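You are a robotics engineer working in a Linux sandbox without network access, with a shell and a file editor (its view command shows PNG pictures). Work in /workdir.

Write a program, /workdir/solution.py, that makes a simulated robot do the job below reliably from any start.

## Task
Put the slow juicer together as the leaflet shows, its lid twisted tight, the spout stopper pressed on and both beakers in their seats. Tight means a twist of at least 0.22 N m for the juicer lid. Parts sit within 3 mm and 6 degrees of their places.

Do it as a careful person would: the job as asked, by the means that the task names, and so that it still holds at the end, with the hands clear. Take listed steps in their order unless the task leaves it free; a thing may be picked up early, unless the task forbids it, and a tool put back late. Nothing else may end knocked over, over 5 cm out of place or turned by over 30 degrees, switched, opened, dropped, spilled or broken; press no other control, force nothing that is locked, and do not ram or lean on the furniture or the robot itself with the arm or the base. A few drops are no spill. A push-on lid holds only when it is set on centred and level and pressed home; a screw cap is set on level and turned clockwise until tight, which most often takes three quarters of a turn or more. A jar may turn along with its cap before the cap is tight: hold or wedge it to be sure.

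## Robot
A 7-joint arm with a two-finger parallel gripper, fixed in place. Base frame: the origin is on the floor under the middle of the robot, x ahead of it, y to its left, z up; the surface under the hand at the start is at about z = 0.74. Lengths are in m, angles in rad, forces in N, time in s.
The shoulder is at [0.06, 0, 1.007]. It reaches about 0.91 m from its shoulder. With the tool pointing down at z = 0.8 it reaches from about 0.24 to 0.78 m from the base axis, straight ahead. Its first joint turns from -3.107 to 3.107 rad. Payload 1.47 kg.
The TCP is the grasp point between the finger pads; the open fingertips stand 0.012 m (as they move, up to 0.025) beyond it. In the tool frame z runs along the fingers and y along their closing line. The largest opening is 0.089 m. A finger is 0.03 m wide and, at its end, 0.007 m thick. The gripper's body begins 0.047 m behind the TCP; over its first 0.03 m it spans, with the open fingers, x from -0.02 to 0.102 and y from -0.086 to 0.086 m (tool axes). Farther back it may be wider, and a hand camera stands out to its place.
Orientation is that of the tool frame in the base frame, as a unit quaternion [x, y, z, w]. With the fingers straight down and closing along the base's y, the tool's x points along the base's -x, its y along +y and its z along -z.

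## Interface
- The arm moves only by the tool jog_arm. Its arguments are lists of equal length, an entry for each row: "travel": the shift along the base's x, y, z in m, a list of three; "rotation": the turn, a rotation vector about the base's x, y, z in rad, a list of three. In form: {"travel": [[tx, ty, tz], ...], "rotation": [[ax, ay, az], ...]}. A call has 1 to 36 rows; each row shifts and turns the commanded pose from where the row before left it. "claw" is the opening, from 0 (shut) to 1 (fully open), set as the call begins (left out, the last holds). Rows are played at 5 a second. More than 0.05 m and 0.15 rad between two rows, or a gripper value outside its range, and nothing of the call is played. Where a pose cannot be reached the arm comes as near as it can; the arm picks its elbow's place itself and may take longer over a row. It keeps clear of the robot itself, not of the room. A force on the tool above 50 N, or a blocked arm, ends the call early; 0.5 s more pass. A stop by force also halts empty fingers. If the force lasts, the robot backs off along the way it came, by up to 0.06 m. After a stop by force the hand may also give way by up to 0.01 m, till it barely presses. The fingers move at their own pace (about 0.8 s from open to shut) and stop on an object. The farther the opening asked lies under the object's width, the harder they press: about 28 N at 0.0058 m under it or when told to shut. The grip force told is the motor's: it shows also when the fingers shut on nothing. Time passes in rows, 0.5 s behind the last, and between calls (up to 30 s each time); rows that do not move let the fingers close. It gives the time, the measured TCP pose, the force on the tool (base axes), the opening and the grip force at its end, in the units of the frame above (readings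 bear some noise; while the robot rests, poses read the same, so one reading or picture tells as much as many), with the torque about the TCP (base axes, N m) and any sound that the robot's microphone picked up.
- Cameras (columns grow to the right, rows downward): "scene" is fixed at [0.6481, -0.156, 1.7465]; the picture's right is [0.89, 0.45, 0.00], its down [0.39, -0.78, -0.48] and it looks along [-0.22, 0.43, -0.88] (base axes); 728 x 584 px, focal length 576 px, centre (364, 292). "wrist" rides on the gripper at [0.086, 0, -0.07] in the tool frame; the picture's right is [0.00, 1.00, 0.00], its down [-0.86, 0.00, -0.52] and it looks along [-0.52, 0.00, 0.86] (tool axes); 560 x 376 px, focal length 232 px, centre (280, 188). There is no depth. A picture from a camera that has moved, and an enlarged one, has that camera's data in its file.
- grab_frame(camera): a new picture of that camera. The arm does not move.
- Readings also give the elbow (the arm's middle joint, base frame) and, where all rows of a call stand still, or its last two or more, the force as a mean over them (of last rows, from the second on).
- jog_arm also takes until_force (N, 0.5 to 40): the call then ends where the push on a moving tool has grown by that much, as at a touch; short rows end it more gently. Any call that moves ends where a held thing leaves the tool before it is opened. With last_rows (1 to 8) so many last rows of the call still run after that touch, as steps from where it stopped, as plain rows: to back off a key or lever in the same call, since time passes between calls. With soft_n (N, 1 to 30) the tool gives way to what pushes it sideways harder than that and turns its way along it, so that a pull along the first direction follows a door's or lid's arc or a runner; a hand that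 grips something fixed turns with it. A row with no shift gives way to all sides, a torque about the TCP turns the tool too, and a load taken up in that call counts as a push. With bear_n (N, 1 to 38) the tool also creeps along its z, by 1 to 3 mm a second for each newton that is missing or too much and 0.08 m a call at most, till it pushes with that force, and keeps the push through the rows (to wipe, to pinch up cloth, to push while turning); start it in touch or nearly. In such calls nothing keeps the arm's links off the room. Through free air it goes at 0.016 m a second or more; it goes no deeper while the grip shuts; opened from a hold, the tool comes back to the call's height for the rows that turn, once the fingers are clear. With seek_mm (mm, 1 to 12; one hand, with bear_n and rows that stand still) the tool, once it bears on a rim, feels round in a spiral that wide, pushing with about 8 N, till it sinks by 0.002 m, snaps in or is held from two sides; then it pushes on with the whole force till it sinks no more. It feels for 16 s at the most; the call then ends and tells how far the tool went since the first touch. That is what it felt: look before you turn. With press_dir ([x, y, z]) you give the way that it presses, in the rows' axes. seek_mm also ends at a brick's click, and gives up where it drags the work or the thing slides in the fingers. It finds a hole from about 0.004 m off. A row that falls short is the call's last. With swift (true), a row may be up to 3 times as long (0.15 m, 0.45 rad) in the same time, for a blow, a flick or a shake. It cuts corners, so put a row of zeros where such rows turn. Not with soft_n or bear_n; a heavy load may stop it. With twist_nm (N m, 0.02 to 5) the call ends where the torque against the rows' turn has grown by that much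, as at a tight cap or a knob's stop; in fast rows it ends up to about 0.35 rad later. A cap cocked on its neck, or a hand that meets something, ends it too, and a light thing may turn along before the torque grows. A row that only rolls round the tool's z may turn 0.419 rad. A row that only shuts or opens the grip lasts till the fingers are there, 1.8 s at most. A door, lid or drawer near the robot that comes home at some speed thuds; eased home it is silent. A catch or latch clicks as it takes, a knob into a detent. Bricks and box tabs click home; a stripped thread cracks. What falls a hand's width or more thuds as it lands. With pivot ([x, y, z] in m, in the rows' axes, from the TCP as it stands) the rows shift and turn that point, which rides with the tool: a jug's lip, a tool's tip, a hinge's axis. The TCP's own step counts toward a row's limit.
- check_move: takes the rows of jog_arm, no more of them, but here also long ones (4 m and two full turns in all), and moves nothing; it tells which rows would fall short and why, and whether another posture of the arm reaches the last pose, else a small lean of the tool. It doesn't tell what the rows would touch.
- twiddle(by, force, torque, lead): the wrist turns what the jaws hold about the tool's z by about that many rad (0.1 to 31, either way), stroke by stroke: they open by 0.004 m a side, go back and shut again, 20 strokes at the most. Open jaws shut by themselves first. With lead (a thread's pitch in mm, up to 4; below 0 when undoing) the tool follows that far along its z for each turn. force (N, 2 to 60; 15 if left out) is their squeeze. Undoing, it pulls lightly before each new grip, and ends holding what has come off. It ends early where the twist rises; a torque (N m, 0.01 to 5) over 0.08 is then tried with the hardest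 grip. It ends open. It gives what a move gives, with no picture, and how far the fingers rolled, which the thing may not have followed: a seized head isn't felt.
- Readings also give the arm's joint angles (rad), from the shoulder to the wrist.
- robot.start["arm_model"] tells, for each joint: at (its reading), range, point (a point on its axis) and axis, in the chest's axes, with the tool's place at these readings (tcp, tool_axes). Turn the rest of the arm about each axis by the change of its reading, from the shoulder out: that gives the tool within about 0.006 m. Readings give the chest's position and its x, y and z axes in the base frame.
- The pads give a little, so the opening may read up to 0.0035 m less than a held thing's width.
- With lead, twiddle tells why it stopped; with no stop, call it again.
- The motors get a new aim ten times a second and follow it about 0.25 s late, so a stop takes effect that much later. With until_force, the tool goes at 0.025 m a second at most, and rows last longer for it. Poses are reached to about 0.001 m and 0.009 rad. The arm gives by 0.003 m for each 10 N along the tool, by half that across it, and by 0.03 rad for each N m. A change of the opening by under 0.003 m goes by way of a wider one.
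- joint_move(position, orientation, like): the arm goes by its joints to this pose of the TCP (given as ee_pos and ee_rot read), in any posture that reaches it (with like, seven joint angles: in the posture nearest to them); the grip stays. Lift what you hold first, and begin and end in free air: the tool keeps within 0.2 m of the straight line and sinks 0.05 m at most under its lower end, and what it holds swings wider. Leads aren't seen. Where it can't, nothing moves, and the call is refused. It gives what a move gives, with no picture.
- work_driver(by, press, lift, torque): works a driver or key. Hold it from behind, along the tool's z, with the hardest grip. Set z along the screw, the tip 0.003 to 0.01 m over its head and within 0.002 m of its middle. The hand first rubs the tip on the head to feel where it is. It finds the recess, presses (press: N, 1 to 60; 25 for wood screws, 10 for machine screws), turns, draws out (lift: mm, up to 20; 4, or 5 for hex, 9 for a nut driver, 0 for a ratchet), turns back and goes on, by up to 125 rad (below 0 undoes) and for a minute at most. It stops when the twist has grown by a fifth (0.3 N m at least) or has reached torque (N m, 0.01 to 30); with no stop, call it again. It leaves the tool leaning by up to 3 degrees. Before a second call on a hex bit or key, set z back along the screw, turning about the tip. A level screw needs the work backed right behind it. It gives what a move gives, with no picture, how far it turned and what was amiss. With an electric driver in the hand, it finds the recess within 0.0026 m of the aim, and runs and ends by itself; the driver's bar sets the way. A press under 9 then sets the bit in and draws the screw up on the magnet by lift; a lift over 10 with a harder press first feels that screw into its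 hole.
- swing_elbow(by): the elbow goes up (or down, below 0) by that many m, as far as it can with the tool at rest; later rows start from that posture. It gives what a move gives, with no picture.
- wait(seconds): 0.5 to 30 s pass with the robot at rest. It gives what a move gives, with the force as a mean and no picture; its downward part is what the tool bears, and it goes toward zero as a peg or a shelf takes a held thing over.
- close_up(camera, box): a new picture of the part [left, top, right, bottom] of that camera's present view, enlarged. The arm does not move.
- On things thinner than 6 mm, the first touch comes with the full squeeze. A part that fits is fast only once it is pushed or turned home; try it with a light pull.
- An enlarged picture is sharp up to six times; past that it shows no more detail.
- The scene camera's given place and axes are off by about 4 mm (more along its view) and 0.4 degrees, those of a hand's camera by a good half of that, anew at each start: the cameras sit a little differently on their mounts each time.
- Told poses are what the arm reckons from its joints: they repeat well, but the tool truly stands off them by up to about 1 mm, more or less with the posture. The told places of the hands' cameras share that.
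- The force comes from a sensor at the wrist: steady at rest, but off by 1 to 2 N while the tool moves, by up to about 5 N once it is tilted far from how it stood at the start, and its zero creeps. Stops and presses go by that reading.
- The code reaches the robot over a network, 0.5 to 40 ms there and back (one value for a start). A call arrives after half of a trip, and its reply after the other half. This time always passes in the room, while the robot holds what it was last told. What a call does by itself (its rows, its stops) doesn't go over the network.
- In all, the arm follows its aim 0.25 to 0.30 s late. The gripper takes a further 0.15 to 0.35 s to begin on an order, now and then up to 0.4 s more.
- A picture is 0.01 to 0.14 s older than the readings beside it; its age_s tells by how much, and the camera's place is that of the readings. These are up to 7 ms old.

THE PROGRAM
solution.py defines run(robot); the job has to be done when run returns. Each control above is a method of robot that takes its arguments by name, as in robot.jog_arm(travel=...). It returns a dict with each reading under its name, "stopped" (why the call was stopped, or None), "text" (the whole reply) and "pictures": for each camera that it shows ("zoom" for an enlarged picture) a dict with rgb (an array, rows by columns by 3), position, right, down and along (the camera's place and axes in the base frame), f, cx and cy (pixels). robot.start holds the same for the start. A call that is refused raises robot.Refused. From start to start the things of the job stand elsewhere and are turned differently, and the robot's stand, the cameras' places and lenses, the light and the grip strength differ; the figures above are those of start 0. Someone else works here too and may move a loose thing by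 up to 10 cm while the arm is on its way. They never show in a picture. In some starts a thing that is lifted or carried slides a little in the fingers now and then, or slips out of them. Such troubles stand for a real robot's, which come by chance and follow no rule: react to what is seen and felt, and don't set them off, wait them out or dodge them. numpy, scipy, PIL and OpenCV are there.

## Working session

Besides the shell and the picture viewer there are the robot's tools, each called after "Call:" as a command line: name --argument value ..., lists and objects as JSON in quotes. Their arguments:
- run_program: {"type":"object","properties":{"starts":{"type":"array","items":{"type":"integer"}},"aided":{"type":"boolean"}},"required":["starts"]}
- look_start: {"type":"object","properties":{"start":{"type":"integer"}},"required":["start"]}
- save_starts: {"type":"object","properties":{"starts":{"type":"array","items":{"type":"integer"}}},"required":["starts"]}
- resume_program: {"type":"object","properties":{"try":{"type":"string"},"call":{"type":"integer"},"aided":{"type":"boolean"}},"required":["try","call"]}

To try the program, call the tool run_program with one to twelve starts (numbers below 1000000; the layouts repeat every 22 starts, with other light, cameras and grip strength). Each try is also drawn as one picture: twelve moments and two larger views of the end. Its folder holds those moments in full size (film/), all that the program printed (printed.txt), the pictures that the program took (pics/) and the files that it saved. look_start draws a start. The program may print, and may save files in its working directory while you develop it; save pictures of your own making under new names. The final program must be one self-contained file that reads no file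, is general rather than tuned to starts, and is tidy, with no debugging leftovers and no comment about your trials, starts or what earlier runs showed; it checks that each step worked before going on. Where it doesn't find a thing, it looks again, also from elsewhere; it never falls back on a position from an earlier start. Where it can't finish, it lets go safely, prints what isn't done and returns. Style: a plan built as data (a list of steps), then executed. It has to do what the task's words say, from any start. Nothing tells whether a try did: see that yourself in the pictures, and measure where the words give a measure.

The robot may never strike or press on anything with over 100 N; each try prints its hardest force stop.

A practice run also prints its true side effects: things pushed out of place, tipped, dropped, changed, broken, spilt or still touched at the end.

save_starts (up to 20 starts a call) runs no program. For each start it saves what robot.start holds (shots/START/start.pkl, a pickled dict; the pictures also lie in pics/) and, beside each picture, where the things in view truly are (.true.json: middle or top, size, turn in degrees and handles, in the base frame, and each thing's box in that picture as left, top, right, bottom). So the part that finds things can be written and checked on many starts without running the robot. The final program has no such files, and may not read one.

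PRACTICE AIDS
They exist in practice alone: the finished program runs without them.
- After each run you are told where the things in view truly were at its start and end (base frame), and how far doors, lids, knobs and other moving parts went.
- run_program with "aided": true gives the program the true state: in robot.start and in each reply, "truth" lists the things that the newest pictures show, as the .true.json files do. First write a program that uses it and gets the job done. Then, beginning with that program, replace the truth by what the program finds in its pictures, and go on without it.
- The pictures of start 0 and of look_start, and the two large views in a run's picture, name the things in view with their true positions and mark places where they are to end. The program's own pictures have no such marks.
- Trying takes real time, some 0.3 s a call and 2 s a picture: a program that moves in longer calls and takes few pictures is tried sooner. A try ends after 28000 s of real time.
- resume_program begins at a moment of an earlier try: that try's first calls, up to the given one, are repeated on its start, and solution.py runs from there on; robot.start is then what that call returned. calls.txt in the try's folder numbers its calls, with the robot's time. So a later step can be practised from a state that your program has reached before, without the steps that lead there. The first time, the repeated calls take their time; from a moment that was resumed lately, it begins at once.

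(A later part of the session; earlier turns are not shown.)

```bash
cd /workdir && cat dev/head.py dev/geom.py dev/vision.py
```

```text
from collections import namedtuple
from copy import copy
from functools import lru_cache
from itertools import product
from operator import itemgetter

import cv2
import numpy as np
from scipy.spatial.transform import Rotation

# ---------------------------------------------------------------- geometry

MM = 1e-3
UP = np.array([0.0, 0.0, 1.0])


def unit(v):
    return v / np.maximum(np.linalg.norm(v, axis=-1, keepdims=True), 1e-12)


def turn(rotvec):
    return Rotation.from_rotvec(rotvec).as_matrix()


def rotvec(R):
    return Rotation.from_matrix(R).as_rotvec()


def wrap(angle):
    return (angle + np.pi) % (2 * np.pi) - np.pi


def pose(position=(0, 0, 0), R=np.eye(3)):
    T = np.eye(4)
    T[:3, :3], T[:3, 3] = R, position
    return T


def upright(position, yaw=0.0):
    return pose(position, turn([0, 0, yaw]))


HALF_TURN = upright((0, 0, 0), np.pi)


def inverse(T):
    return pose(-T[:3, :3].T @ T[:3, 3], T[:3, :3].T)


def apply(T, points):
    return np.asarray(points) @ T[:3, :3].T + T[:3, 3]


def shifted(T, offset):
    return pose(T[:3, 3] + offset, T[:3, :3])


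def nudged(T, change, frame):
    """T after a shift and a turn (six numbers) given in the axes of frame, about its origin."""
    return frame @ pose(change[:3], turn(change[3:])) @ inverse(frame) @ T


def apart(A, B):
    return float(np.linalg.norm((B - A)[:3, 3]))


def angle_between(A, B):
    return float(np.linalg.norm(rotvec(B[:3, :3] @ A[:3, :3].T)))


def between(A, B, share):
    return pose(A[:3, 3] + share * (B - A)[:3, 3], turn(share * rotvec(B[:3, :3] @ A[:3, :3].T)) @ A[:3, :3])


def yaw_of(T):
    return float(np.arctan2(T[1, 0], T[0, 0]))


def lean_of(T):
    return float(np.arccos(np.clip(T[2, 2], -1, 1)))


def standing(T):
    return lean_of(T) < 0.15


class Outline:
    """A polygon (given in mm) with a table of signed distances."""

    def __init__(self, corners):
        p = np.array(corners, float) * MM
        self.points = p = p if cv2.contourArea(np.float32(corners), oriented=True) > 0 else p[::-1]
        along = np.roll(p, -1, 0) - p
        self.normals = unit(np.c_[along[:, 1], -along[:, 0]])
        self.sharp = np.sum(self.normals * np.roll(self.normals, 1, 0), 1) < np.cos(np.radians(50))
        self.cell = max(0.2 * MM, np.ptp(p, axis=0).max() / 600)
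        self.low, self.high = p.min(0) - 10 * MM, p.max(0) + 10 * MM
        self.table = None

    def distance(self, q):
        if self.table is None:
            width, height = ((self.high - self.low) / self.cell).astype(int) + 2
            inside = np.zeros((height, width), np.uint8)
            cv2.fillPoly(inside, [np.round((self.points - self.low) / self.cell * 16).astype(np.int32)], 1, shift=4)
            spread = [cv2.distanceTransform(m, cv2.DIST_L2, cv2.DIST_MASK_PRECISE) for m in (1 - inside, inside)]
            self.table = (spread[0] - spread[1] + inside) * self.cell
        near = np.clip(q, self.low, self.high)
        index = np.round((near - self.low) / self.cell).astype(int)
        return self.table[index[..., 1], index[..., 0]] + np.linalg.norm(q - near, axis=-1)


class Turned:
    """A solid of revolution about an upright axis; its section is given as (radius, height) in mm."""

    def __init__(self, section, x=0.0, clear=False, drawn=True):
        self.outline = Outline(section)
        self.centre = np.array([x * MM, 0.0, 0.0])
        self.clear, self.drawn = clear, drawn
        self.solid = Outline([(r if r > 0 else -9, z) for r, z in section])

    def distance(self, points):
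        p = points - self.centre
        return self.solid.distance(np.stack([np.hypot(p[..., 0], p[..., 1]), p[..., 2]], -1))

    def surface(self, step):
        out = []
        corners = self.outline.points
        for a, b in zip(corners, np.roll(corners, -1, 0)):
            for r, z in np.linspace(a, b, int(np.linalg.norm(b - a) / step) + 1, endpoint=False):
                t = np.linspace(0, 2 * np.pi, int(2 * np.pi * r / step) + 1, endpoint=False)
                out.append(np.c_[r * np.cos(t), r * np.sin(t), np.full(len(t), z)])
        return np.concatenate(out) + self.centre

    def edges(self, eye, step):
        """Points and tangents of the creases and outlines that an eye at this place can expect."""
        eye = eye - self.centre
        corners, normals = self.outline.points, self.outline.normals
        points, tangents = [], []
        for i, (r, z) in enumerate(corners):
            if r > 0:
                t = np.linspace(0, 2 * np.pi, max(24, int(2 * np.pi * r / step)), endpoint=False)
                out = np.c_[np.cos(t), np.sin(t), np.zeros(len(t))]
                p = r * out + z * UP
                a, b = (np.sum((n[0] * out + n[1] * UP) * (eye - p), 1) for n in (normals[i - 1], normals[i]))
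                keep = (a * b < 0) | (self.outline.sharp[i] & (self.clear | (a > 0)))
                points.append(p[keep])
                tangents.append(np.cross(UP, out[keep]))
            (r2, z2), (nr, nz) = corners[(i + 1) % len(corners)], normals[i]
            if nr > 0.05:
                cos = (nr * r + nz * (z - eye[2])) / (nr * np.hypot(eye[0], eye[1]) + 1e-9)
                count = int(np.hypot(r2 - r, z2 - z) / step)
                for side in (-1, 1) if abs(cos) < 1 and count else ():
                    t = np.arctan2(eye[1], eye[0]) + side * np.arccos(cos)
                    a, b = (np.array([q * np.cos(t), q * np.sin(t), h]) for q, h in ((r, z), (r2, z2)))
                    points.append(a + np.outer((np.arange(count) + 0.5) / count, b - a))
                    tangents.append(np.tile(unit(b - a), (count, 1)))
        return np.concatenate(points) + self.centre, np.concatenate(tangents)


class Prism:
    """An upright prism over a polygon, between two heights (all in mm)."""

    def __init__(self, corners, bottom, top, clear=False, drawn=True):
        self.outline = Outline(corners)
        self.bottom, self.top = bottom * MM, top * MM
        self.clear, self.drawn = clear, drawn

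    def distance(self, points):
        a = self.outline.distance(points[..., :2])
        b = np.maximum(self.bottom - points[..., 2], points[..., 2] - self.top)
        return np.minimum(np.maximum(a, b), 0) + np.hypot(np.maximum(a, 0), np.maximum(b, 0))

    def surface(self, step):
        corners = self.outline.points
        rim = np.concatenate([np.linspace(a, b, int(np.linalg.norm(b - a) / step) + 1, endpoint=False)
                              for a, b in zip(corners, np.roll(corners, -1, 0))])
        grid = np.stack(np.meshgrid(*(np.arange(a, b, step) + step / 2 for a, b in
                                      zip(corners.min(0), corners.max(0)))), -1).reshape(-1, 2)
        grid = grid[self.outline.distance(grid) < 0]
        layers = [(rim, z) for z in np.linspace(self.bottom, self.top, int((self.top - self.bottom) / step) + 2)]
        return np.concatenate([np.c_[xy, np.full(len(xy), z)] for xy, z in
                               layers + [(grid, self.bottom), (grid, self.top)]])

    def edges(self, eye, step):
        corners, normals = self.outline.points, self.outline.normals
        facing = np.sum(normals * (eye[:2] - corners), 1) > 0
        lines = []
        for i, (a, b) in enumerate(zip(corners, np.roll(corners, -1, 0))):
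            for z, seen in ((self.top, eye[2] > self.top), (self.bottom, eye[2] < self.bottom)):
                if seen or facing[i] or self.clear:
                    lines.append((np.r_[a, z], np.r_[b, z]))
            if facing[i] != facing[i - 1] or (self.outline.sharp[i] and (facing[i] or self.clear)):
                lines.append((np.r_[a, self.bottom], np.r_[a, self.top]))
        points, tangents = [np.zeros((0, 3))], [np.zeros((0, 3))]
        for a, b in lines:
            count = max(1, int(np.linalg.norm(b - a) / step))
            points.append(a + np.outer((np.arange(count) + 0.5) / count, b - a))
            tangents.append(np.tile(unit(b - a), (count, 1)))
        return np.concatenate(points), np.concatenate(tangents)


class Laid:
    """A solid moved to another pose."""

    def __init__(self, solid, T):
        self.solid, self.T, self.back = solid, T, inverse(T)
        self.clear, self.drawn = solid.clear, solid.drawn

    def distance(self, points):
        return self.solid.distance(apply(self.back, points))

    def surface(self, step):
        return apply(self.T, self.solid.surface(step))

    def edges(self, eye, step):
        points, tangents = self.solid.edges(apply(self.back, eye), step)
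        return apply(self.T, points), tangents @ self.T[:3, :3].T


def slab(corners, half_width, **look):
    """A prism that lies along x, over a polygon in (y, z)."""
    return Laid(Prism(corners, -half_width, half_width, **look), pose(R=np.eye(3)[:, [1, 2, 0]]))


def block(x0, x1, y0, y1, bottom, top, **look):
    return Prism([(x0, y0), (x1, y0), (x1, y1), (x0, y1)], bottom, top, **look)


class Shape:
    """A rigid thing made of solids."""

    def __init__(self, *solids):
        self.solids = solids
        self._surfaces = {}
        points = self.surface(8 * MM)
        self.middle, self.half = (points.min(0) + points.max(0)) / 2, np.ptp(points, axis=0) / 2
        self.radius = float(np.linalg.norm(points - self.middle, axis=1).max())
        self.height = float(points[:, 2].max())

    def surface(self, step):
        if step not in self._surfaces:
            self._surfaces[step] = np.concatenate([s.surface(step) for s in self.solids])
        return self._surfaces[step]

    def distance(self, points):
        return np.min([s.distance(points) for s in self.solids], 0)

    def heights(self, T):
        """The heights of its lowest and its highest point at this pose."""
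        z = apply(T, self.surface(4 * MM))[:, 2]
        return z.min(), z.max()

    def lying(self, degrees):
        """Its pose when it lies on the ground at this tilt, with its middle over the origin."""
        T = pose(R=turn([0, np.radians(degrees), 0]))
        return shifted(T, -np.r_[apply(T, self.middle)[:2], self.heights(T)[0]])

    def edges(self, eye, step):
        points, tangents = (np.concatenate(a) for a in zip(*(s.edges(eye, step) for s in self.solids if s.drawn)))
        return points, tangents

    def hides(self, points, eye, margin):
        """Which points are hidden from the eye by the opaque solids, grown by margin."""
        opaque = [s for s in self.solids if not s.clear]
        hidden = np.zeros(len(points), bool)
        ways, lengths = unit(eye - points), np.linalg.norm(eye - points, axis=1)
        nearest = np.sum((self.middle - points) * ways, 1)
        chord = (self.radius + 2 * MM) ** 2 - np.sum((self.middle - points) ** 2, 1) + nearest ** 2
        chord = np.sqrt(np.maximum(chord, 0))
        gone, end = np.maximum(nearest - chord, 0.5 * MM), np.minimum(nearest + chord, lengths - 5 * MM)
        busy = np.flatnonzero((gone < end) & bool(opaque))
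        while len(busy):
            at = points[busy] + ways[busy] * gone[busy, None]
            room = np.min([s.distance(at) for s in opaque], 0) - margin
            hidden[busy] = room < 0
            gone[busy] += np.maximum(0.7 * room, 1.0 * MM)
            busy = busy[(room >= 0) & (gone[busy] < end[busy])]
        return hidden

# ---------------------------------------------------------------- pictures

CAMERA_MOUNT = pose([0.0856, 0.0, -0.0693], turn([0, -0.5436, 0]) @ turn([0, 0, np.pi / 2]))


class View:
    """A picture with the pose of its camera; hand and blinds list (shape, pose) of what may hide a thing."""

    def __init__(self, picture, correction=np.eye(4)):
        axes = Rotation.from_matrix(np.c_[picture["right"], picture["down"], picture["along"]]).as_matrix()
        self.told = pose(picture["position"], axes)
        self.camera = self.told @ correction
        self.tool = self.told @ inverse(CAMERA_MOUNT)
        self.f = picture["f"]
        self.centre = np.array([picture["cx"], picture["cy"]]) - 0.5
        self.rgb = np.asarray(picture["rgb"], np.float32)
        self.size = np.array(self.rgb.shape[1::-1])
        self.hand, self.blinds = [], []
        r, g, b = np.moveaxis(np.sqrt(self.rgb + 4), -1, 0)
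        self.tones = cv2.GaussianBlur(np.dstack([(r + g + b) / 3, 2 * (r - g), 2 * (b - g)]), (0, 0), 0.8)
        self._slopes = {}

    @property
    def eye(self):
        return self.camera[:3, 3]

    def project(self, points, camera=None):
        camera = self.camera if camera is None else camera
        p = (points - camera[:3, 3]) @ camera[:3, :3]
        return self.centre + self.f * p[..., :2] / np.maximum(p[..., 2:], 1e-3)

    def contains(self, pixels, border=0):
        return np.all((pixels >= border) & (pixels <= self.size - 1 - border), -1)

    def scale(self, point):
        """Pixels per metre at this point."""
        return self.f / np.maximum((point - self.eye) @ self.camera[:3, 2], 0.02)

    def slopes(self, blur):
        """How the tones change along the columns and along the rows."""
        blur = round(blur * 2) / 2
        if blur not in self._slopes:
            smooth = cv2.GaussianBlur(self.tones, (0, 0), blur)
            self._slopes[blur] = [cv2.Sobel(smooth, -1, *d, scale=np.hypot(blur, 1.5) * 2.5 / 8)
                                  for d in ((1, 0), (0, 1))]
        return self._slopes[blur]

    def trace(self, shape, T, step=None):
        """The edge points of a shape that this view should show (in the shape's frame), with their normals."""
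        eye = apply(inverse(T), self.eye)
        step = step or max(5 / self.scale(apply(T, shape.middle)), shape.radius / 60)
        points, tangents = shape.edges(eye, step)
        keep = self.contains(self.project(apply(T, points)), 4)
        keep[keep] = ~shape.hides(points[keep], eye, -0.3 * MM)
        for other, place in self.hand + self.blinds:
            into = inverse(place)
            keep[keep] = ~other.hides(apply(into @ T, points[keep]), apply(into, self.eye), 0.8 * MM)
        points, tangents = points[keep], tangents[keep]
        ahead = unit(self.project(apply(T, points + 0.2 * MM * tangents)) - self.project(apply(T, points)))
        return points, np.c_[-ahead[:, 1], ahead[:, 0]]

    def match(self, pixels, normals, reach):
        """The edge next to each pixel along its normal: where it is and how sure that is."""
        if not len(pixels):
            return pixels, np.zeros(0)
        across = np.arange(-int(reach) - 3, int(reach) + 3.1, 0.5)
        tangents = np.c_[normals[:, 1], -normals[:, 0]]
        middle = pixels[:, None] + across[:, None] * normals[:, None]
        profile = np.mean([sample(self.tones, middle + k * tangents[:, None]) for k in (-4, -2, 0, 2, 4)], 0)
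        rise = np.linalg.norm(profile[:, 4:] - profile[:, :-4], axis=2)
        across = across[3:-3]
        left, mid, right = rise[:, :-2], rise[:, 1:-1], rise[:, 2:]
        sure = mid ** 2 / (mid ** 2 + FAINT ** 2)
        merit = np.where((mid >= left) & (mid > right), sure * mid ** 0.3 * np.exp(-(across / reach) ** 2), 0)
        rows, best = np.arange(len(pixels)), merit.argmax(1)
        left, mid, right = left[rows, best], mid[rows, best], right[rows, best]
        offset = across[best] + np.clip(0.25 * (right - left) / np.maximum(2 * mid - left - right, 1e-6), -0.5, 0.5)
        return pixels + offset[:, None] * normals, np.where(merit[rows, best] > 0, sure[rows, best], 0)


FAINT = 0.2


def sample(image, pixels):
    pixels = np.asarray(pixels, np.float32)
    return cv2.remap(image, pixels[..., 0], pixels[..., 1], cv2.INTER_LINEAR, borderMode=cv2.BORDER_REPLICATE)


def edge_scores(view, shape, T, candidates, blur):
    """How well the shape's edges lie on the picture's at each candidate pose near T."""
    points, normals = view.trace(shape, T)
    if len(points) < 10:
        return np.zeros(len(candidates))
    some = slice(None, None, len(points) // 350 + 1)
    points, normals = points[some], normals[some].astype(np.float32)
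    du, dv = view.slopes(max(0.5, blur * view.scale(apply(T, shape.middle))))
    scores = []
    for chunk in np.array_split(candidates, len(candidates) // 1000 + 1):
        pixels = view.project(points @ chunk[:, :3, :3].transpose(0, 2, 1) + chunk[:, None, :3, 3])
        a, b = sample(du, pixels), sample(dv, pixels)
        across = np.linalg.norm(a * normals[:, :1] + b * normals[:, 1:], axis=2)
        along = np.linalg.norm(a * normals[:, 1:] - b * normals[:, :1], axis=2)
        scores.append(np.mean((across - along) / (across + along + 3 * FAINT) * view.contains(pixels), 1))
    return np.concatenate(scores)


def peaks(places, scores, distance, count):
    """The indices of the best scores whose places lie at least this far from each other."""
    found, scores = [], np.array(scores, float)
    while len(found) < count and np.isfinite(scores.max(initial=-np.inf)):
        found.append(scores.argmax())
        scores[np.linalg.norm(places - places[found[-1]], axis=1) < distance] = -np.inf
    return found


def search(views, shape, T, frame, spans):
    """The best few poses on a grid round T, and the grid's step; spans are shifts and turns in the axes of frame."""
    lever = max(np.linalg.norm(apply(T, shape.middle) - frame[:3, 3]), 0.7 * shape.radius)
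    steps = np.r_[[1.0 * MM] * 3, [1.0 * MM / lever] * 3]
    while np.prod(2 * np.round(spans / steps) + 1) > 9000:
        steps *= 1.1
    grid = np.array(list(product(*(range(-n, n + 1) for n in np.round(spans / steps).astype(int)))))
    moves = np.tile(np.eye(4), (len(grid), 1, 1))
    moves[:, :3, :3], moves[:, :3, 3] = turn((grid * steps)[:, 3:]), (grid * steps)[:, :3]
    candidates = frame @ moves @ inverse(frame) @ T
    scores = sum(edge_scores(view, shape, T, candidates, 0.4 * steps[0]) for view in views)
    return candidates[peaks(grid, scores, 1.9, 3)], steps[0]


def edge_terms(views, shape, poses, reach):
    """Matches the shape's edges in each view at its pose.

    Gives their misfit (m) as a function of the shape's pose and the cameras', their weights and the reach that was used.
    """
    terms, weights, reaches = [], [], []
    for view, T in zip(views, poses):
        points, normals = view.trace(shape, T)
        scale = view.scale(apply(T, shape.middle))
        found, sure = view.match(view.project(apply(T, points)), normals, max(reach * scale, 1.5))
        terms.append((view, points, found, normals / scale))
        weights.append(sure)
        reaches.append(max(reach, 1.5 / scale))

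    def misfit(place, correction=None):
        cameras = [view.camera if correction is None else view.told @ correction for view in views]
        return np.concatenate([np.sum((view.project(apply(place, points), camera) - found) * across, 1)
                               for (view, points, found, across), camera in zip(terms, cameras)])

    return misfit, np.concatenate(weights), max(reaches)


def solve(misfits, weights, reach, sigmas, start):
    """Robust least squares: the numbers that fit best, each held near zero by its sigma."""
    x = start.copy()
    free = np.flatnonzero(sigmas)
    for _ in range(3):
        r = misfits(x)
        J = np.stack([(misfits(x + 1e-5 * np.eye(len(x))[i]) - r) / 1e-5 for i in free], 1)
        w = weights / (1 + (r / (0.3 * reach)) ** 2) ** 2 / (1.0 * MM) ** 2
        prior = 1 / sigmas[free] ** 2
        x[free] -= np.linalg.solve(J.T @ (J * w[:, None]) + np.diag(prior), J.T @ (w * r) + prior * x[free])
    return x


def refine(views, shape, T, frame, sigmas, reaches=(2 * MM, 1.2 * MM, 0.7 * MM)):
    """The pose near T whose edges fit the views best, and the share of its edges that were found.

    The shape may look a little larger or smaller than it is, so its size says little about its distance.
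    """
    x, sigmas = np.zeros(7), np.r_[sigmas, 0.2 * MM / shape.radius]

    def placed(numbers):
        return nudged(T, numbers[:6], frame) @ pose(-numbers[6] * shape.middle, (1 + numbers[6]) * np.eye(3))

    for reach in reaches:
        misfit, weights, reach = edge_terms(views, shape, [placed(np.r_[x[:6], 0])] * len(views), reach)
        if len(weights) < 12:
            return T, 0.0
        x = solve(lambda numbers: misfit(placed(numbers)), weights, reach, sigmas, x)
    return nudged(T, x[:6], frame), float(np.mean(weights * (np.abs(misfit(placed(x))) < 0.5 * reach)))


def calibrate(views, shape, poses, T):
    """Fits the camera's true place on its mount to views of one thing on the table, each showing it at its pose.

    Gives the median misfit, the correction of the camera's told pose, and the thing's true pose, which lies near T.
    """
    views = [copy(view) for view in views]
    sigmas = np.r_[[4 * MM] * 3, [0.004] * 3, 20 * MM, 20 * MM, 0.5 * MM, 0, 0, 0.1]
    misfit, weights, _ = edge_terms(views, shape, poses, 1.0 * MM)

    def unpack(numbers):
        return nudged(T, numbers[6:], T), pose(numbers[:3], turn(numbers[3:6]))

    x = np.zeros(12)
    for reach in (30 * MM, 1.5 * MM, 1.0 * MM, 0.7 * MM):
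        x = solve(lambda numbers: misfit(*unpack(numbers)), weights, reach, sigmas, x)
        fitted, correction = unpack(x)
        for view in views:
            view.camera = view.told @ correction
        misfit, weights, _ = edge_terms(views, shape, [fitted] * len(views), min(reach, 1.5 * MM))
    return float(np.median(np.abs(misfit(fitted)))), correction, fitted
```

```bash
cd /workdir && cat dev/parts.py dev/plan.py dev/arm.py
```

```text
# ---------------------------------------------------------------- the things (sizes in mm)

TABLE = 0.74


def arc(radius, start, end, count, centre=(0, 0)):
    return [(centre[0] + radius * np.cos(t), centre[1] + radius * np.sin(t))
            for t in np.radians(np.linspace(start, end, count + 1))]


def mirrored(corners):
    return [(x, -y) for x, y in corners[::-1]]


def tube(inner, outer, bottom, top, **look):
    return Turned([(inner, bottom), (outer, bottom), (outer, top), (inner, top)], **look)


def beaker(**look):
    return Shape(Turned([(0, 0), (31.7, 0), (36, 80), (33, 80), (29, 4), (0, 4)], **look))


PLATE = arc(43, 0, 90, 4, (108.3, 20.4)) + arc(30.6, 90, 180, 4, (-120.7, 32.8))
COLLAR = arc(61.3, 13.7, 159.9, 8) + arc(53.7, 159.9, 13.7, 8)
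BASE = Shape(tube(0, 61.2, 13, 115.5), Prism(PLATE + mirrored(PLATE), 3, 13), tube(0, 5.7, 115.5, 151),
             Prism(COLLAR, 115.5, 123.6), Prism(mirrored(COLLAR), 115.5, 123.6),
             tube(33.3, 36.6, 12.8, 13.1, x=106.3), tube(33.3, 36.6, 12.8, 13.1, x=-106.3),
             tube(0, 50, 0, 3, drawn=False))
PULP_BEAKER = beaker()
JUICE_BEAKER = beaker(clear=True)
SIEVE = Shape(Turned([(0, 0), (20, 0), (28, 19), (38, 19), (38, 21.2), (29.4, 21.2), (29.4, 31), (26.3, 31),
                      (26.3, 21), (18.3, 1.5), (0, 1.5)]))
BOWL = Shape(Turned([(0, 0), (52.6, 0), (53, 55), (49.7, 55), (49.2, 5.3), (0, 5.3)], clear=True),
             block(-83.8, -51.7, -16.6, 16.6, 0, 19.7), tube(6.8, 9.7, 5.3, 19),
             block(-89.8, -83.8, 13.6, 16.8, 0, 21.5), block(-89.8, -83.8, -16.8, -13.6, 0, 21.5),
             block(-93.7, -89.8, 9.3, 16.8, 0, 21.5), block(-93.7, -89.8, -16.8, -9.3, 0, 21.5),
             block(50, 97.8, -11.3, 11.3, 0, 15.8, clear=True), tube(0, 5.4, 15.8, 26, x=85.9))
STOPPER = Shape(Turned([(0, 11), (7.3, 11), (7.3, 0), (10.4, 0), (10.4, 19), (9.2, 20), (0, 20)]),
                Turned([(9, 10.5), (10.4, 11), (9, 11.5)]))
GATE = Shape(block(-2, 2, -13, 13, 0, 36))
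STAND = Shape(block(3, 20, -20, 20, 0, 13), block(-20, -3, -20, 20, 0, 13), block(-3, 3, -20, 20, 0, 4, drawn=False))
RING = Shape(tube(10.5, 16, 0, 12))
CAGE = Shape(tube(43, 47, 55, 66), tube(37.8, 47, 0, 6))
BASKET = Shape(tube(37.4, 40.7, 62.5, 82), Turned([(18, 0), (29.6, 0), (30.2, 4), (18, 4)]),
               Turned([(27, 2), (29.9, 2), (38.7, 64), (36, 64)]))
AUGER = Shape(Turned([(0, 52), (18, 52), (22.4, 58.4), (8.7, 66.3), (8.7, 82.9), (7.4, 84.2), (0, 84.2)]),
              Turned([(0, 0), (19.5, 0), (22, 56), (0, 56)]),
              Turned([(0, 5), (25, 5), (30, 49), (22.3, 53), (22.3, 58), (0, 58)], drawn=False))
LID = Shape(Turned([(0, 0), (57, 0), (57, 12), (53.5, 12), (53.5, 62.8), (20, 62.8), (20, 100), (16, 100),
                    (16, 59.5), (0, 59.5)], clear=True))
HOPPER = Shape(Turned([(20.3, 0), (24.2, 0), (24.2, 15), (45, 40), (42, 40), (21.5, 17.4), (15.7, 17.4),
                       (15.7, 14.5), (20.3, 14.5)]))
PUSHER = Shape(Turned([(0, 0), (13, 0), (14.4, 1.5), (14.4, 45.4), (19, 45.4), (19, 48), (10.9, 48), (10.9, 84),
                       (9, 86), (0, 86)]))
LEAFLET = Shape(slab([(-95, 0), (-94, 0), (57, 263), (56, 264)], 212, drawn=False),
                slab([(-95, 0), (95, 0), (56.7, 264)], 212))

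# ---------------------------------------------------------------- the plan

# A grip closes on a width, with the fingertips at one height of the part, which ends at the other. With a radius it
# pinches a wall there. The wall may slope outward; a slope of 180 degrees takes the part from its foot.
# spare: the room at each open finger. past: how far the pads may reach past the part's axis.
Grip = namedtuple("Grip", "width tip end radius slope spare past azimuths", defaults=(0, 0, 7, 31, (0,)))
# seen: the share of its edges that a picture has to show. righting: the grips for it once it has fallen over.
# tilts: how it can lie on the table, the handiest way first. turns: how many ways round it fits its seat.
# rest: how high it stands over the table in its stand. reversible: both of its ends are alike.
Part = namedtuple("Part", "shape colours seen grip righting tilts turns rest reversible",
                  defaults=(None, (), (0,), 24, 0, False))
# seat: the part's place on its carrier (x, z). entry: how far over that it first meets other parts.
Step = namedtuple("Step", "action part carrier seat entry", defaults=(None, None, None))

BOWL_WALL = [side + angle for angle in range(-75, 76, 15) for side in (0, 180)]
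BEAKER_GRIPS = Grip(71, 52, 80), [Grip(71, 48, 80), Grip(66, 28, 0, slope=180)], (0, 87, 180)
PARTS = {
    "base": Part(BASE, ["cream", "black"], 0.42, turns=1),
    "leaflet": Part(LEAFLET, ["print"], 0.7, turns=1),
    "stand": Part(STAND, ["paper", "paper"], 0.5, turns=2),
    "pulp beaker": Part(PULP_BEAKER, ["black"], 0.6, *BEAKER_GRIPS),
    "juice beaker": Part(JUICE_BEAKER, ["teal"], 0.42, *BEAKER_GRIPS),
    "sieve": Part(SIEVE, ["green"], 0.55, Grip(58.8, 22.7, 31),
                  [Grip(76, 29, 12, slope=180, spare=6)], (0, 46, 60, 72, 180)),
    "bowl": Part(BOWL, ["teal", "black"], 0.35, Grip(5.8, 27, 55, radius=50, azimuths=BOWL_WALL), turns=1),
    "stopper": Part(STOPPER, ["orange"], 0.55, Grip(20.8, 5, 19, spare=6),
                    [Grip(20.8, 2, 20, past=8.4), Grip(20.8, 18, 0, slope=180, past=8.4)], (0, 90, 180)),
    "gate": Part(GATE, ["yellow"], 0.6, Grip(26, 21.5, 36, spare=6),
                 [Grip(26, 10, 36, spare=5, past=0.9)], (90, 0), turns=2, rest=4, reversible=True),
    "ring": Part(RING, ["red"], 0.55, Grip(32, 4.5, 12, spare=3.5), [Grip(32, 1.5, 12, past=14)], (0, 90),
                 reversible=True),
    "cage": Part(CAGE, ["green", "green"], 0.42, Grip(6.8, 53, 66, radius=43.6, spare=5),
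                 [Grip(6.8, 47, 66, radius=43.6), Grip(10.5, 15, 0, radius=41.8, slope=180)], (0, 90, 180)),
    "basket": Part(BASKET, ["black", "black"], 0.5, Grip(81.4, 68.5, 82),
                   [Grip(81.4, 58, 82), Grip(66, 25, 0, slope=180)], (0, 80, 180)),
    "auger": Part(AUGER, ["brown", "brown"], 0.36, Grip(17.2, 69.5, 83), [Grip(17.2, 67.5, 83)], (0, 84)),
    "lid": Part(LID, ["teal"], 0.38, Grip(40, 72, 100), [Grip(40, 68, 100)], (0, 94)),
    "hopper": Part(HOPPER, ["cream"], 0.55, Grip(5, 25, 40, radius=29.6, slope=41, spare=5),
                   [Grip(48.4, 13, 0, slope=180)], (0, 63, 75, 180)),
    "pusher": Part(PUSHER, ["black"], 0.5, Grip(21.8, 66, 85, spare=5),
                   [Grip(21.8, 56, 85, past=20), Grip(28.8, 28, 0, slope=180, past=14)], (0, 84, 180)),
}

PLAN = [
    Step("limber up", "the arm"),
    Step("spot", "leaflet"),
    Step("measure", "base"),
    Step("survey", "the table"),
    Step("set in", "pulp beaker", "base", (-106.3, 13), 3),
    Step("set in", "juice beaker", "base", (106.3, 13), 3),
    Step("set in", "sieve", "juice beaker", (0, 62), 18),
    Step("set in", "bowl", "base", (0, 115), 36),
    Step("press on", "stopper", "bowl", (85.9, 15.8), 11),
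    Step("set in", "gate", "bowl", (-86.8, 4), 18),
    Step("set in", "ring", "bowl", (0, 5.3), 50),
    Step("set in", "cage", "bowl", (0, 5.3), 50),
    Step("set in", "basket", "bowl", (0, 5.3), 66),
    Step("set in", "auger", "basket", (0, 14), 68),
    Step("set in", "lid", "bowl", (0, 51.5), 52),
    Step("tighten", "lid", "bowl", (0, 47.4)),
    Step("set in", "hopper", "lid", (0, 85.5), 15),
    Step("set in", "pusher", "hopper", (0, -27.3), 68),
    Step("stand clear", "of the juicer"),
]
# ---------------------------------------------------------------- hand and arm

SHOULDER = np.array([0.06, 0.0, 1.007])
UPPER_ARM, FOREARM = 0.2977, 0.3512
FULL_GAP = 0.089
PAD_HALF_WIDTH = 15.5 * MM
DOWN = np.diag([1.0, -1.0, -1.0])

PALM = (Laid(Prism([(-21, -47), (21, -47), (38, -153), (-38, -153)], -52, 52), pose(R=turn([np.pi / 2, 0, 0]))),
        tube(0, 40, -250, -153), block(76, 108, -13, 13, -96, -62, clear=True),
        block(36, 80, -5, 5, -124, -85, clear=True),
        block(-56, -33, -20, 20, -117, -77))


class Trouble(Exception):
    """A step did not go as planned and has to be taken up again."""


def fingertip(gap):
    """How far the fingertips stand beyond the TCP at this opening."""
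    return (np.sqrt(55 ** 2 - (gap / MM / 2 - 8.9) ** 2) - 30) * MM


@lru_cache(None)
def hand_at(gap_mm):
    h, t = gap_mm / 2, fingertip(gap_mm * MM) / MM
    swing = np.arcsin(35.5 / 55) - np.arcsin((h - 8.9) / 55)
    y, z = 35 + 52 * np.cos(swing) - 22 * np.sin(swing), -90 + 52 * np.sin(swing) + 22 * np.cos(swing)
    outlines = [([(h, t), (h + 7, t), (h + 7, t - 38), (h, t - 38)], 15.5),
                ([(h + 7, t - 7), (h + 14, t - 7), (h + 16, t - 38), (h + 7, t - 38)], 13),
                ([(h + 3, t - 38), (h + 18, t - 38), (y, z + 3), (y, z - 5), (35, -90), (14, -75)], 14)]
    return Shape(*PALM, *(slab([(side * a, b) for a, b in corners], half)
                          for corners, half in outlines for side in (1, -1)))


def hand(gap):
    return hand_at(int(np.clip(round(gap / MM), 0, 89)))


def bearing(point):
    return float(np.arctan2(point[1] - SHOULDER[1], point[0] - SHOULDER[0]))


def span(point):
    return float(np.hypot(point[0] - SHOULDER[0], point[1] - SHOULDER[1]))


Posture = namedtuple("Posture", "elbow wrist forearm stretch swivel bend roll")


def posture(T):
    """How the arm stands, elbow up, with its tool at T."""
    z = T[:3, 2]
    flange = T[:3, 3] - 0.247 * z - SHOULDER
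    forearm = flange
    for _ in range(5):
        out = unit(forearm - (forearm @ z) * z)
        wrist = flange - 0.076 * out
        stretch = np.linalg.norm(wrist)
        d = np.clip(stretch, 0.1, UPPER_ARM + FOREARM - 1e-4)
        level = unit(wrist * [1, 1, 0])
        slope = np.arcsin(wrist[2] / stretch) - np.arccos((FOREARM ** 2 + d ** 2 - UPPER_ARM ** 2) / (2 * FOREARM * d))
        forearm = np.cos(slope - 0.2225) * level + np.sin(slope - 0.2225) * UP
    elbow = wrist - FOREARM * (np.cos(slope) * level + np.sin(slope) * UP)
    side = np.cross(UP, level)
    swivel = np.arctan2(z @ side, z @ np.cross(side, forearm))
    return Posture(elbow + SHOULDER, wrist + SHOULDER, forearm, stretch, swivel, np.arccos(forearm @ z),
                   np.arctan2(out @ T[:3, 1] * -1, out @ T[:3, 0]))


def reachable(T):
    arm = posture(T)
    return 0.2 < arm.stretch < 0.64 and abs(arm.swivel) < 2.1 and 0.22 < arm.bend < 2.7 and abs(arm.roll) < 2.85


def polar(T):
    """A tool pose as bearing, distance and height, with its lean and roll as seen along that bearing."""
    angle = bearing(T[:3, 3])
    R = turn([0, 0, -angle]) @ T[:3, :3] @ DOWN
    lean = unit(np.cross(UP, R[:, 2])) * np.arccos(np.clip(R[2, 2], -1, 1))
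    return np.array([angle, span(T[:3, 3]), T[2, 3], lean[0], lean[1], yaw_of(turn(-lean) @ R)])


def from_polar(angle, distance, height, lean_x=0.0, lean_y=0.0, roll=0.0):
    position = [SHOULDER[0] + distance * np.cos(angle), SHOULDER[1] + distance * np.sin(angle), height]
    return pose(position, turn([0, 0, angle]) @ turn([lean_x, lean_y, 0]) @ turn([0, 0, roll]) @ DOWN)


def sweep(corners, step=0.04, twist=0.125):
    """Tool poses along a way through polar corners, starting and ending gently."""
    corners = np.array(corners)
    legs = np.diff(corners, axis=0)
    shift = np.linalg.norm(np.c_[legs[:, 0] * np.maximum(corners[1:, 1], corners[:-1, 1]), legs[:, 1:3]], axis=1)
    spin = np.hypot(legs[:, 0] + legs[:, 5], np.linalg.norm(legs[:, 3:5], axis=1))
    poses = []
    for start, leg, rows in zip(corners, legs, np.maximum(shift / step, spin / twist)):
        if rows > 0.003:
            pace = np.r_[0.5, np.ones(int(np.ceil(rows - 1))), 0.5]
            poses += [from_polar(*(start + share * leg)) for share in np.cumsum(pace) / pace.sum()]
    return poses


def within_reach(T, height=None, distance=np.inf):
    """T at this height and no farther out than this, drawn in until the arm can reach it."""
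    place = polar(T)
    place[1:3] = min(place[1], distance), place[2] if height is None else height
    while place[1] > 0.3 and posture(from_polar(*place)).stretch > 0.63:
        place[1] -= 5 * MM
    return from_polar(*place)


def body(tool, gap, step):
    """Points on the hand and along the forearm, which bulges to one side at the wrist, and the radius of each."""
    arm, skin, back = posture(tool), hand(gap).surface(step), np.linspace(0, 0.34, 9)
    bulge = arm.wrist + 0.055 * unit(np.cross(tool[:3, 2], arm.forearm))
    links = np.r_[np.linspace(apply(tool, [0, 0, -0.247]), arm.wrist, 3), bulge - np.outer(back[:3], arm.forearm),
                  arm.wrist - np.outer(back, arm.forearm)]
    return np.r_[apply(tool, skin), links], np.r_[2 * MM * (skin[:, 2] < -45 * MM), np.full(6, 0.055), 0.055 + back / 8]


class Arm:
    """Moves the tool along given poses and takes the hand camera's pictures."""

    def __init__(self, robot):
        self.robot = robot
        self.reading = robot.start
        self.correction = np.eye(4)
        self.offsets = []
        self.heard = ""
        self.rested = True
        self.wide = View(robot.start["pictures"]["wrist"])
        self.align(self.wide)
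        self.aim = self.tool

    def told(self):
        return pose(self.reading["ee_pos"], Rotation.from_quat(self.reading["ee_rot"]).as_matrix())

    def align(self, view):
        """Keeps the readings of the tool's pose in step with the finer ones that come with pictures."""
        self.tool, told = view.tool, self.told()
        self.offsets.append(np.r_[view.tool[:3, 3] - told[:3, 3], rotvec(view.tool[:3, :3] @ told[:3, :3].T)])

    def take(self, reading, aim):
        """Takes in a reply. The joints stick a little, so the commanded pose is trusted more than one reading."""
        self.reading, self.rested = reading, False
        self.heard += " " + str(reading.get("heard") or "")
        offset, told = np.median(self.offsets, 0), self.told()
        self.tool = pose(told[:3, 3] + offset[:3], turn(offset[3:]) @ told[:3, :3])
        sound = not reading["stopped"] and apart(aim, self.tool) < 2.5 * MM
        self.aim = between(aim, self.tool, 0.3) if sound else self.tool

    @property
    def gap(self):
        return self.reading["finger_gap"]

    @property
    def twist(self):
        return self.reading["moment"][2]

    def follow(self, poses, **how):
        """Plays the poses as rows; tells whether they ended at the force or the twist that was asked for."""
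        for first in range(0, len(poses), 36):
            rows = [self.aim, *poses[first:first + 36]]
            self.take(self.robot.jog_arm(
                travel=[(b - a)[:3, 3].tolist() for a, b in zip(rows, rows[1:])],
                rotation=[rotvec(b[:3, :3] @ a[:3, :3].T).round(9).tolist() for a, b in zip(rows, rows[1:])],
                **how), rows[-1])
            if self.reading["stopped"]:
                if "asked" not in self.reading["stopped"]:
                    raise Trouble(self.reading["stopped"].split(";")[0])
                return True
            if "bear_n" not in how and (apart(rows[-1], self.tool) > 8 * MM or angle_between(rows[-1], self.tool) > 0.08):
                raise Trouble("the arm fell short of its goal")
        return False

    def raise_elbow(self):
        """The elbow drifts aside as the arm moves; this brings it back to where the ways were planned with it."""
        if self.reading["elbow"][2] < posture(self.aim).elbow[2] - 5 * MM:
            self.take(self.robot.swing_elbow(by=0.3), self.aim)

    def line(self, goal, step=0.02, **how):
        rows = int(max(apart(self.aim, goal) / step, angle_between(self.aim, goal) / 0.08)) + 1
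        return self.follow([between(self.aim, goal, (k + 1) / rows) for k in range(rows)], **how)

    def settle(self, goal):
        """Goes to a goal close by; a small bob frees the joints as long as the tool stands beside it."""
        self.line(goal, 0.01)
        for _ in range(3):
            if np.linalg.norm((self.tool - goal)[:2, 3]) > 0.45 * MM:
                self.follow([shifted(goal, 4 * MM * UP), goal])

    def claw(self, gap):
        self.follow([self.aim], claw=float(np.clip(gap / FULL_GAP, 0, 1)))

    def overview(self):
        return View(self.robot.grab_frame(camera="scene")["pictures"]["scene"])

    def look(self, points=None):
        """A picture of the hand's camera, enlarged round these points if there are any."""
        if not self.rested:
            self.take(self.robot.wait(seconds=0.5), self.aim)
            self.rested = True
        if points is None:
            picture = self.robot.grab_frame(camera="wrist")["pictures"]["wrist"]
        else:
            whole = self.wide.size
            pixels = self.wide.project(points, self.tool @ CAMERA_MOUNT @ self.correction)
            low, high = (np.clip(p, 0, whole) for p in (pixels.min(0), pixels.max(0)))
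            size = whole * np.clip(np.max((high - low + 16) / whole), 0.2, 1)
            corner = np.clip((low + high - size) / 2, 0, whole - size)
            box = [int(round(c)) for c in (*corner, *(corner + size))]
            picture = self.robot.close_up(camera="wrist", box=box)["pictures"]["zoom"]
        view = View(picture, self.correction)
        self.align(view)
        view.hand = [(hand(self.gap), view.tool)]
        return view
```

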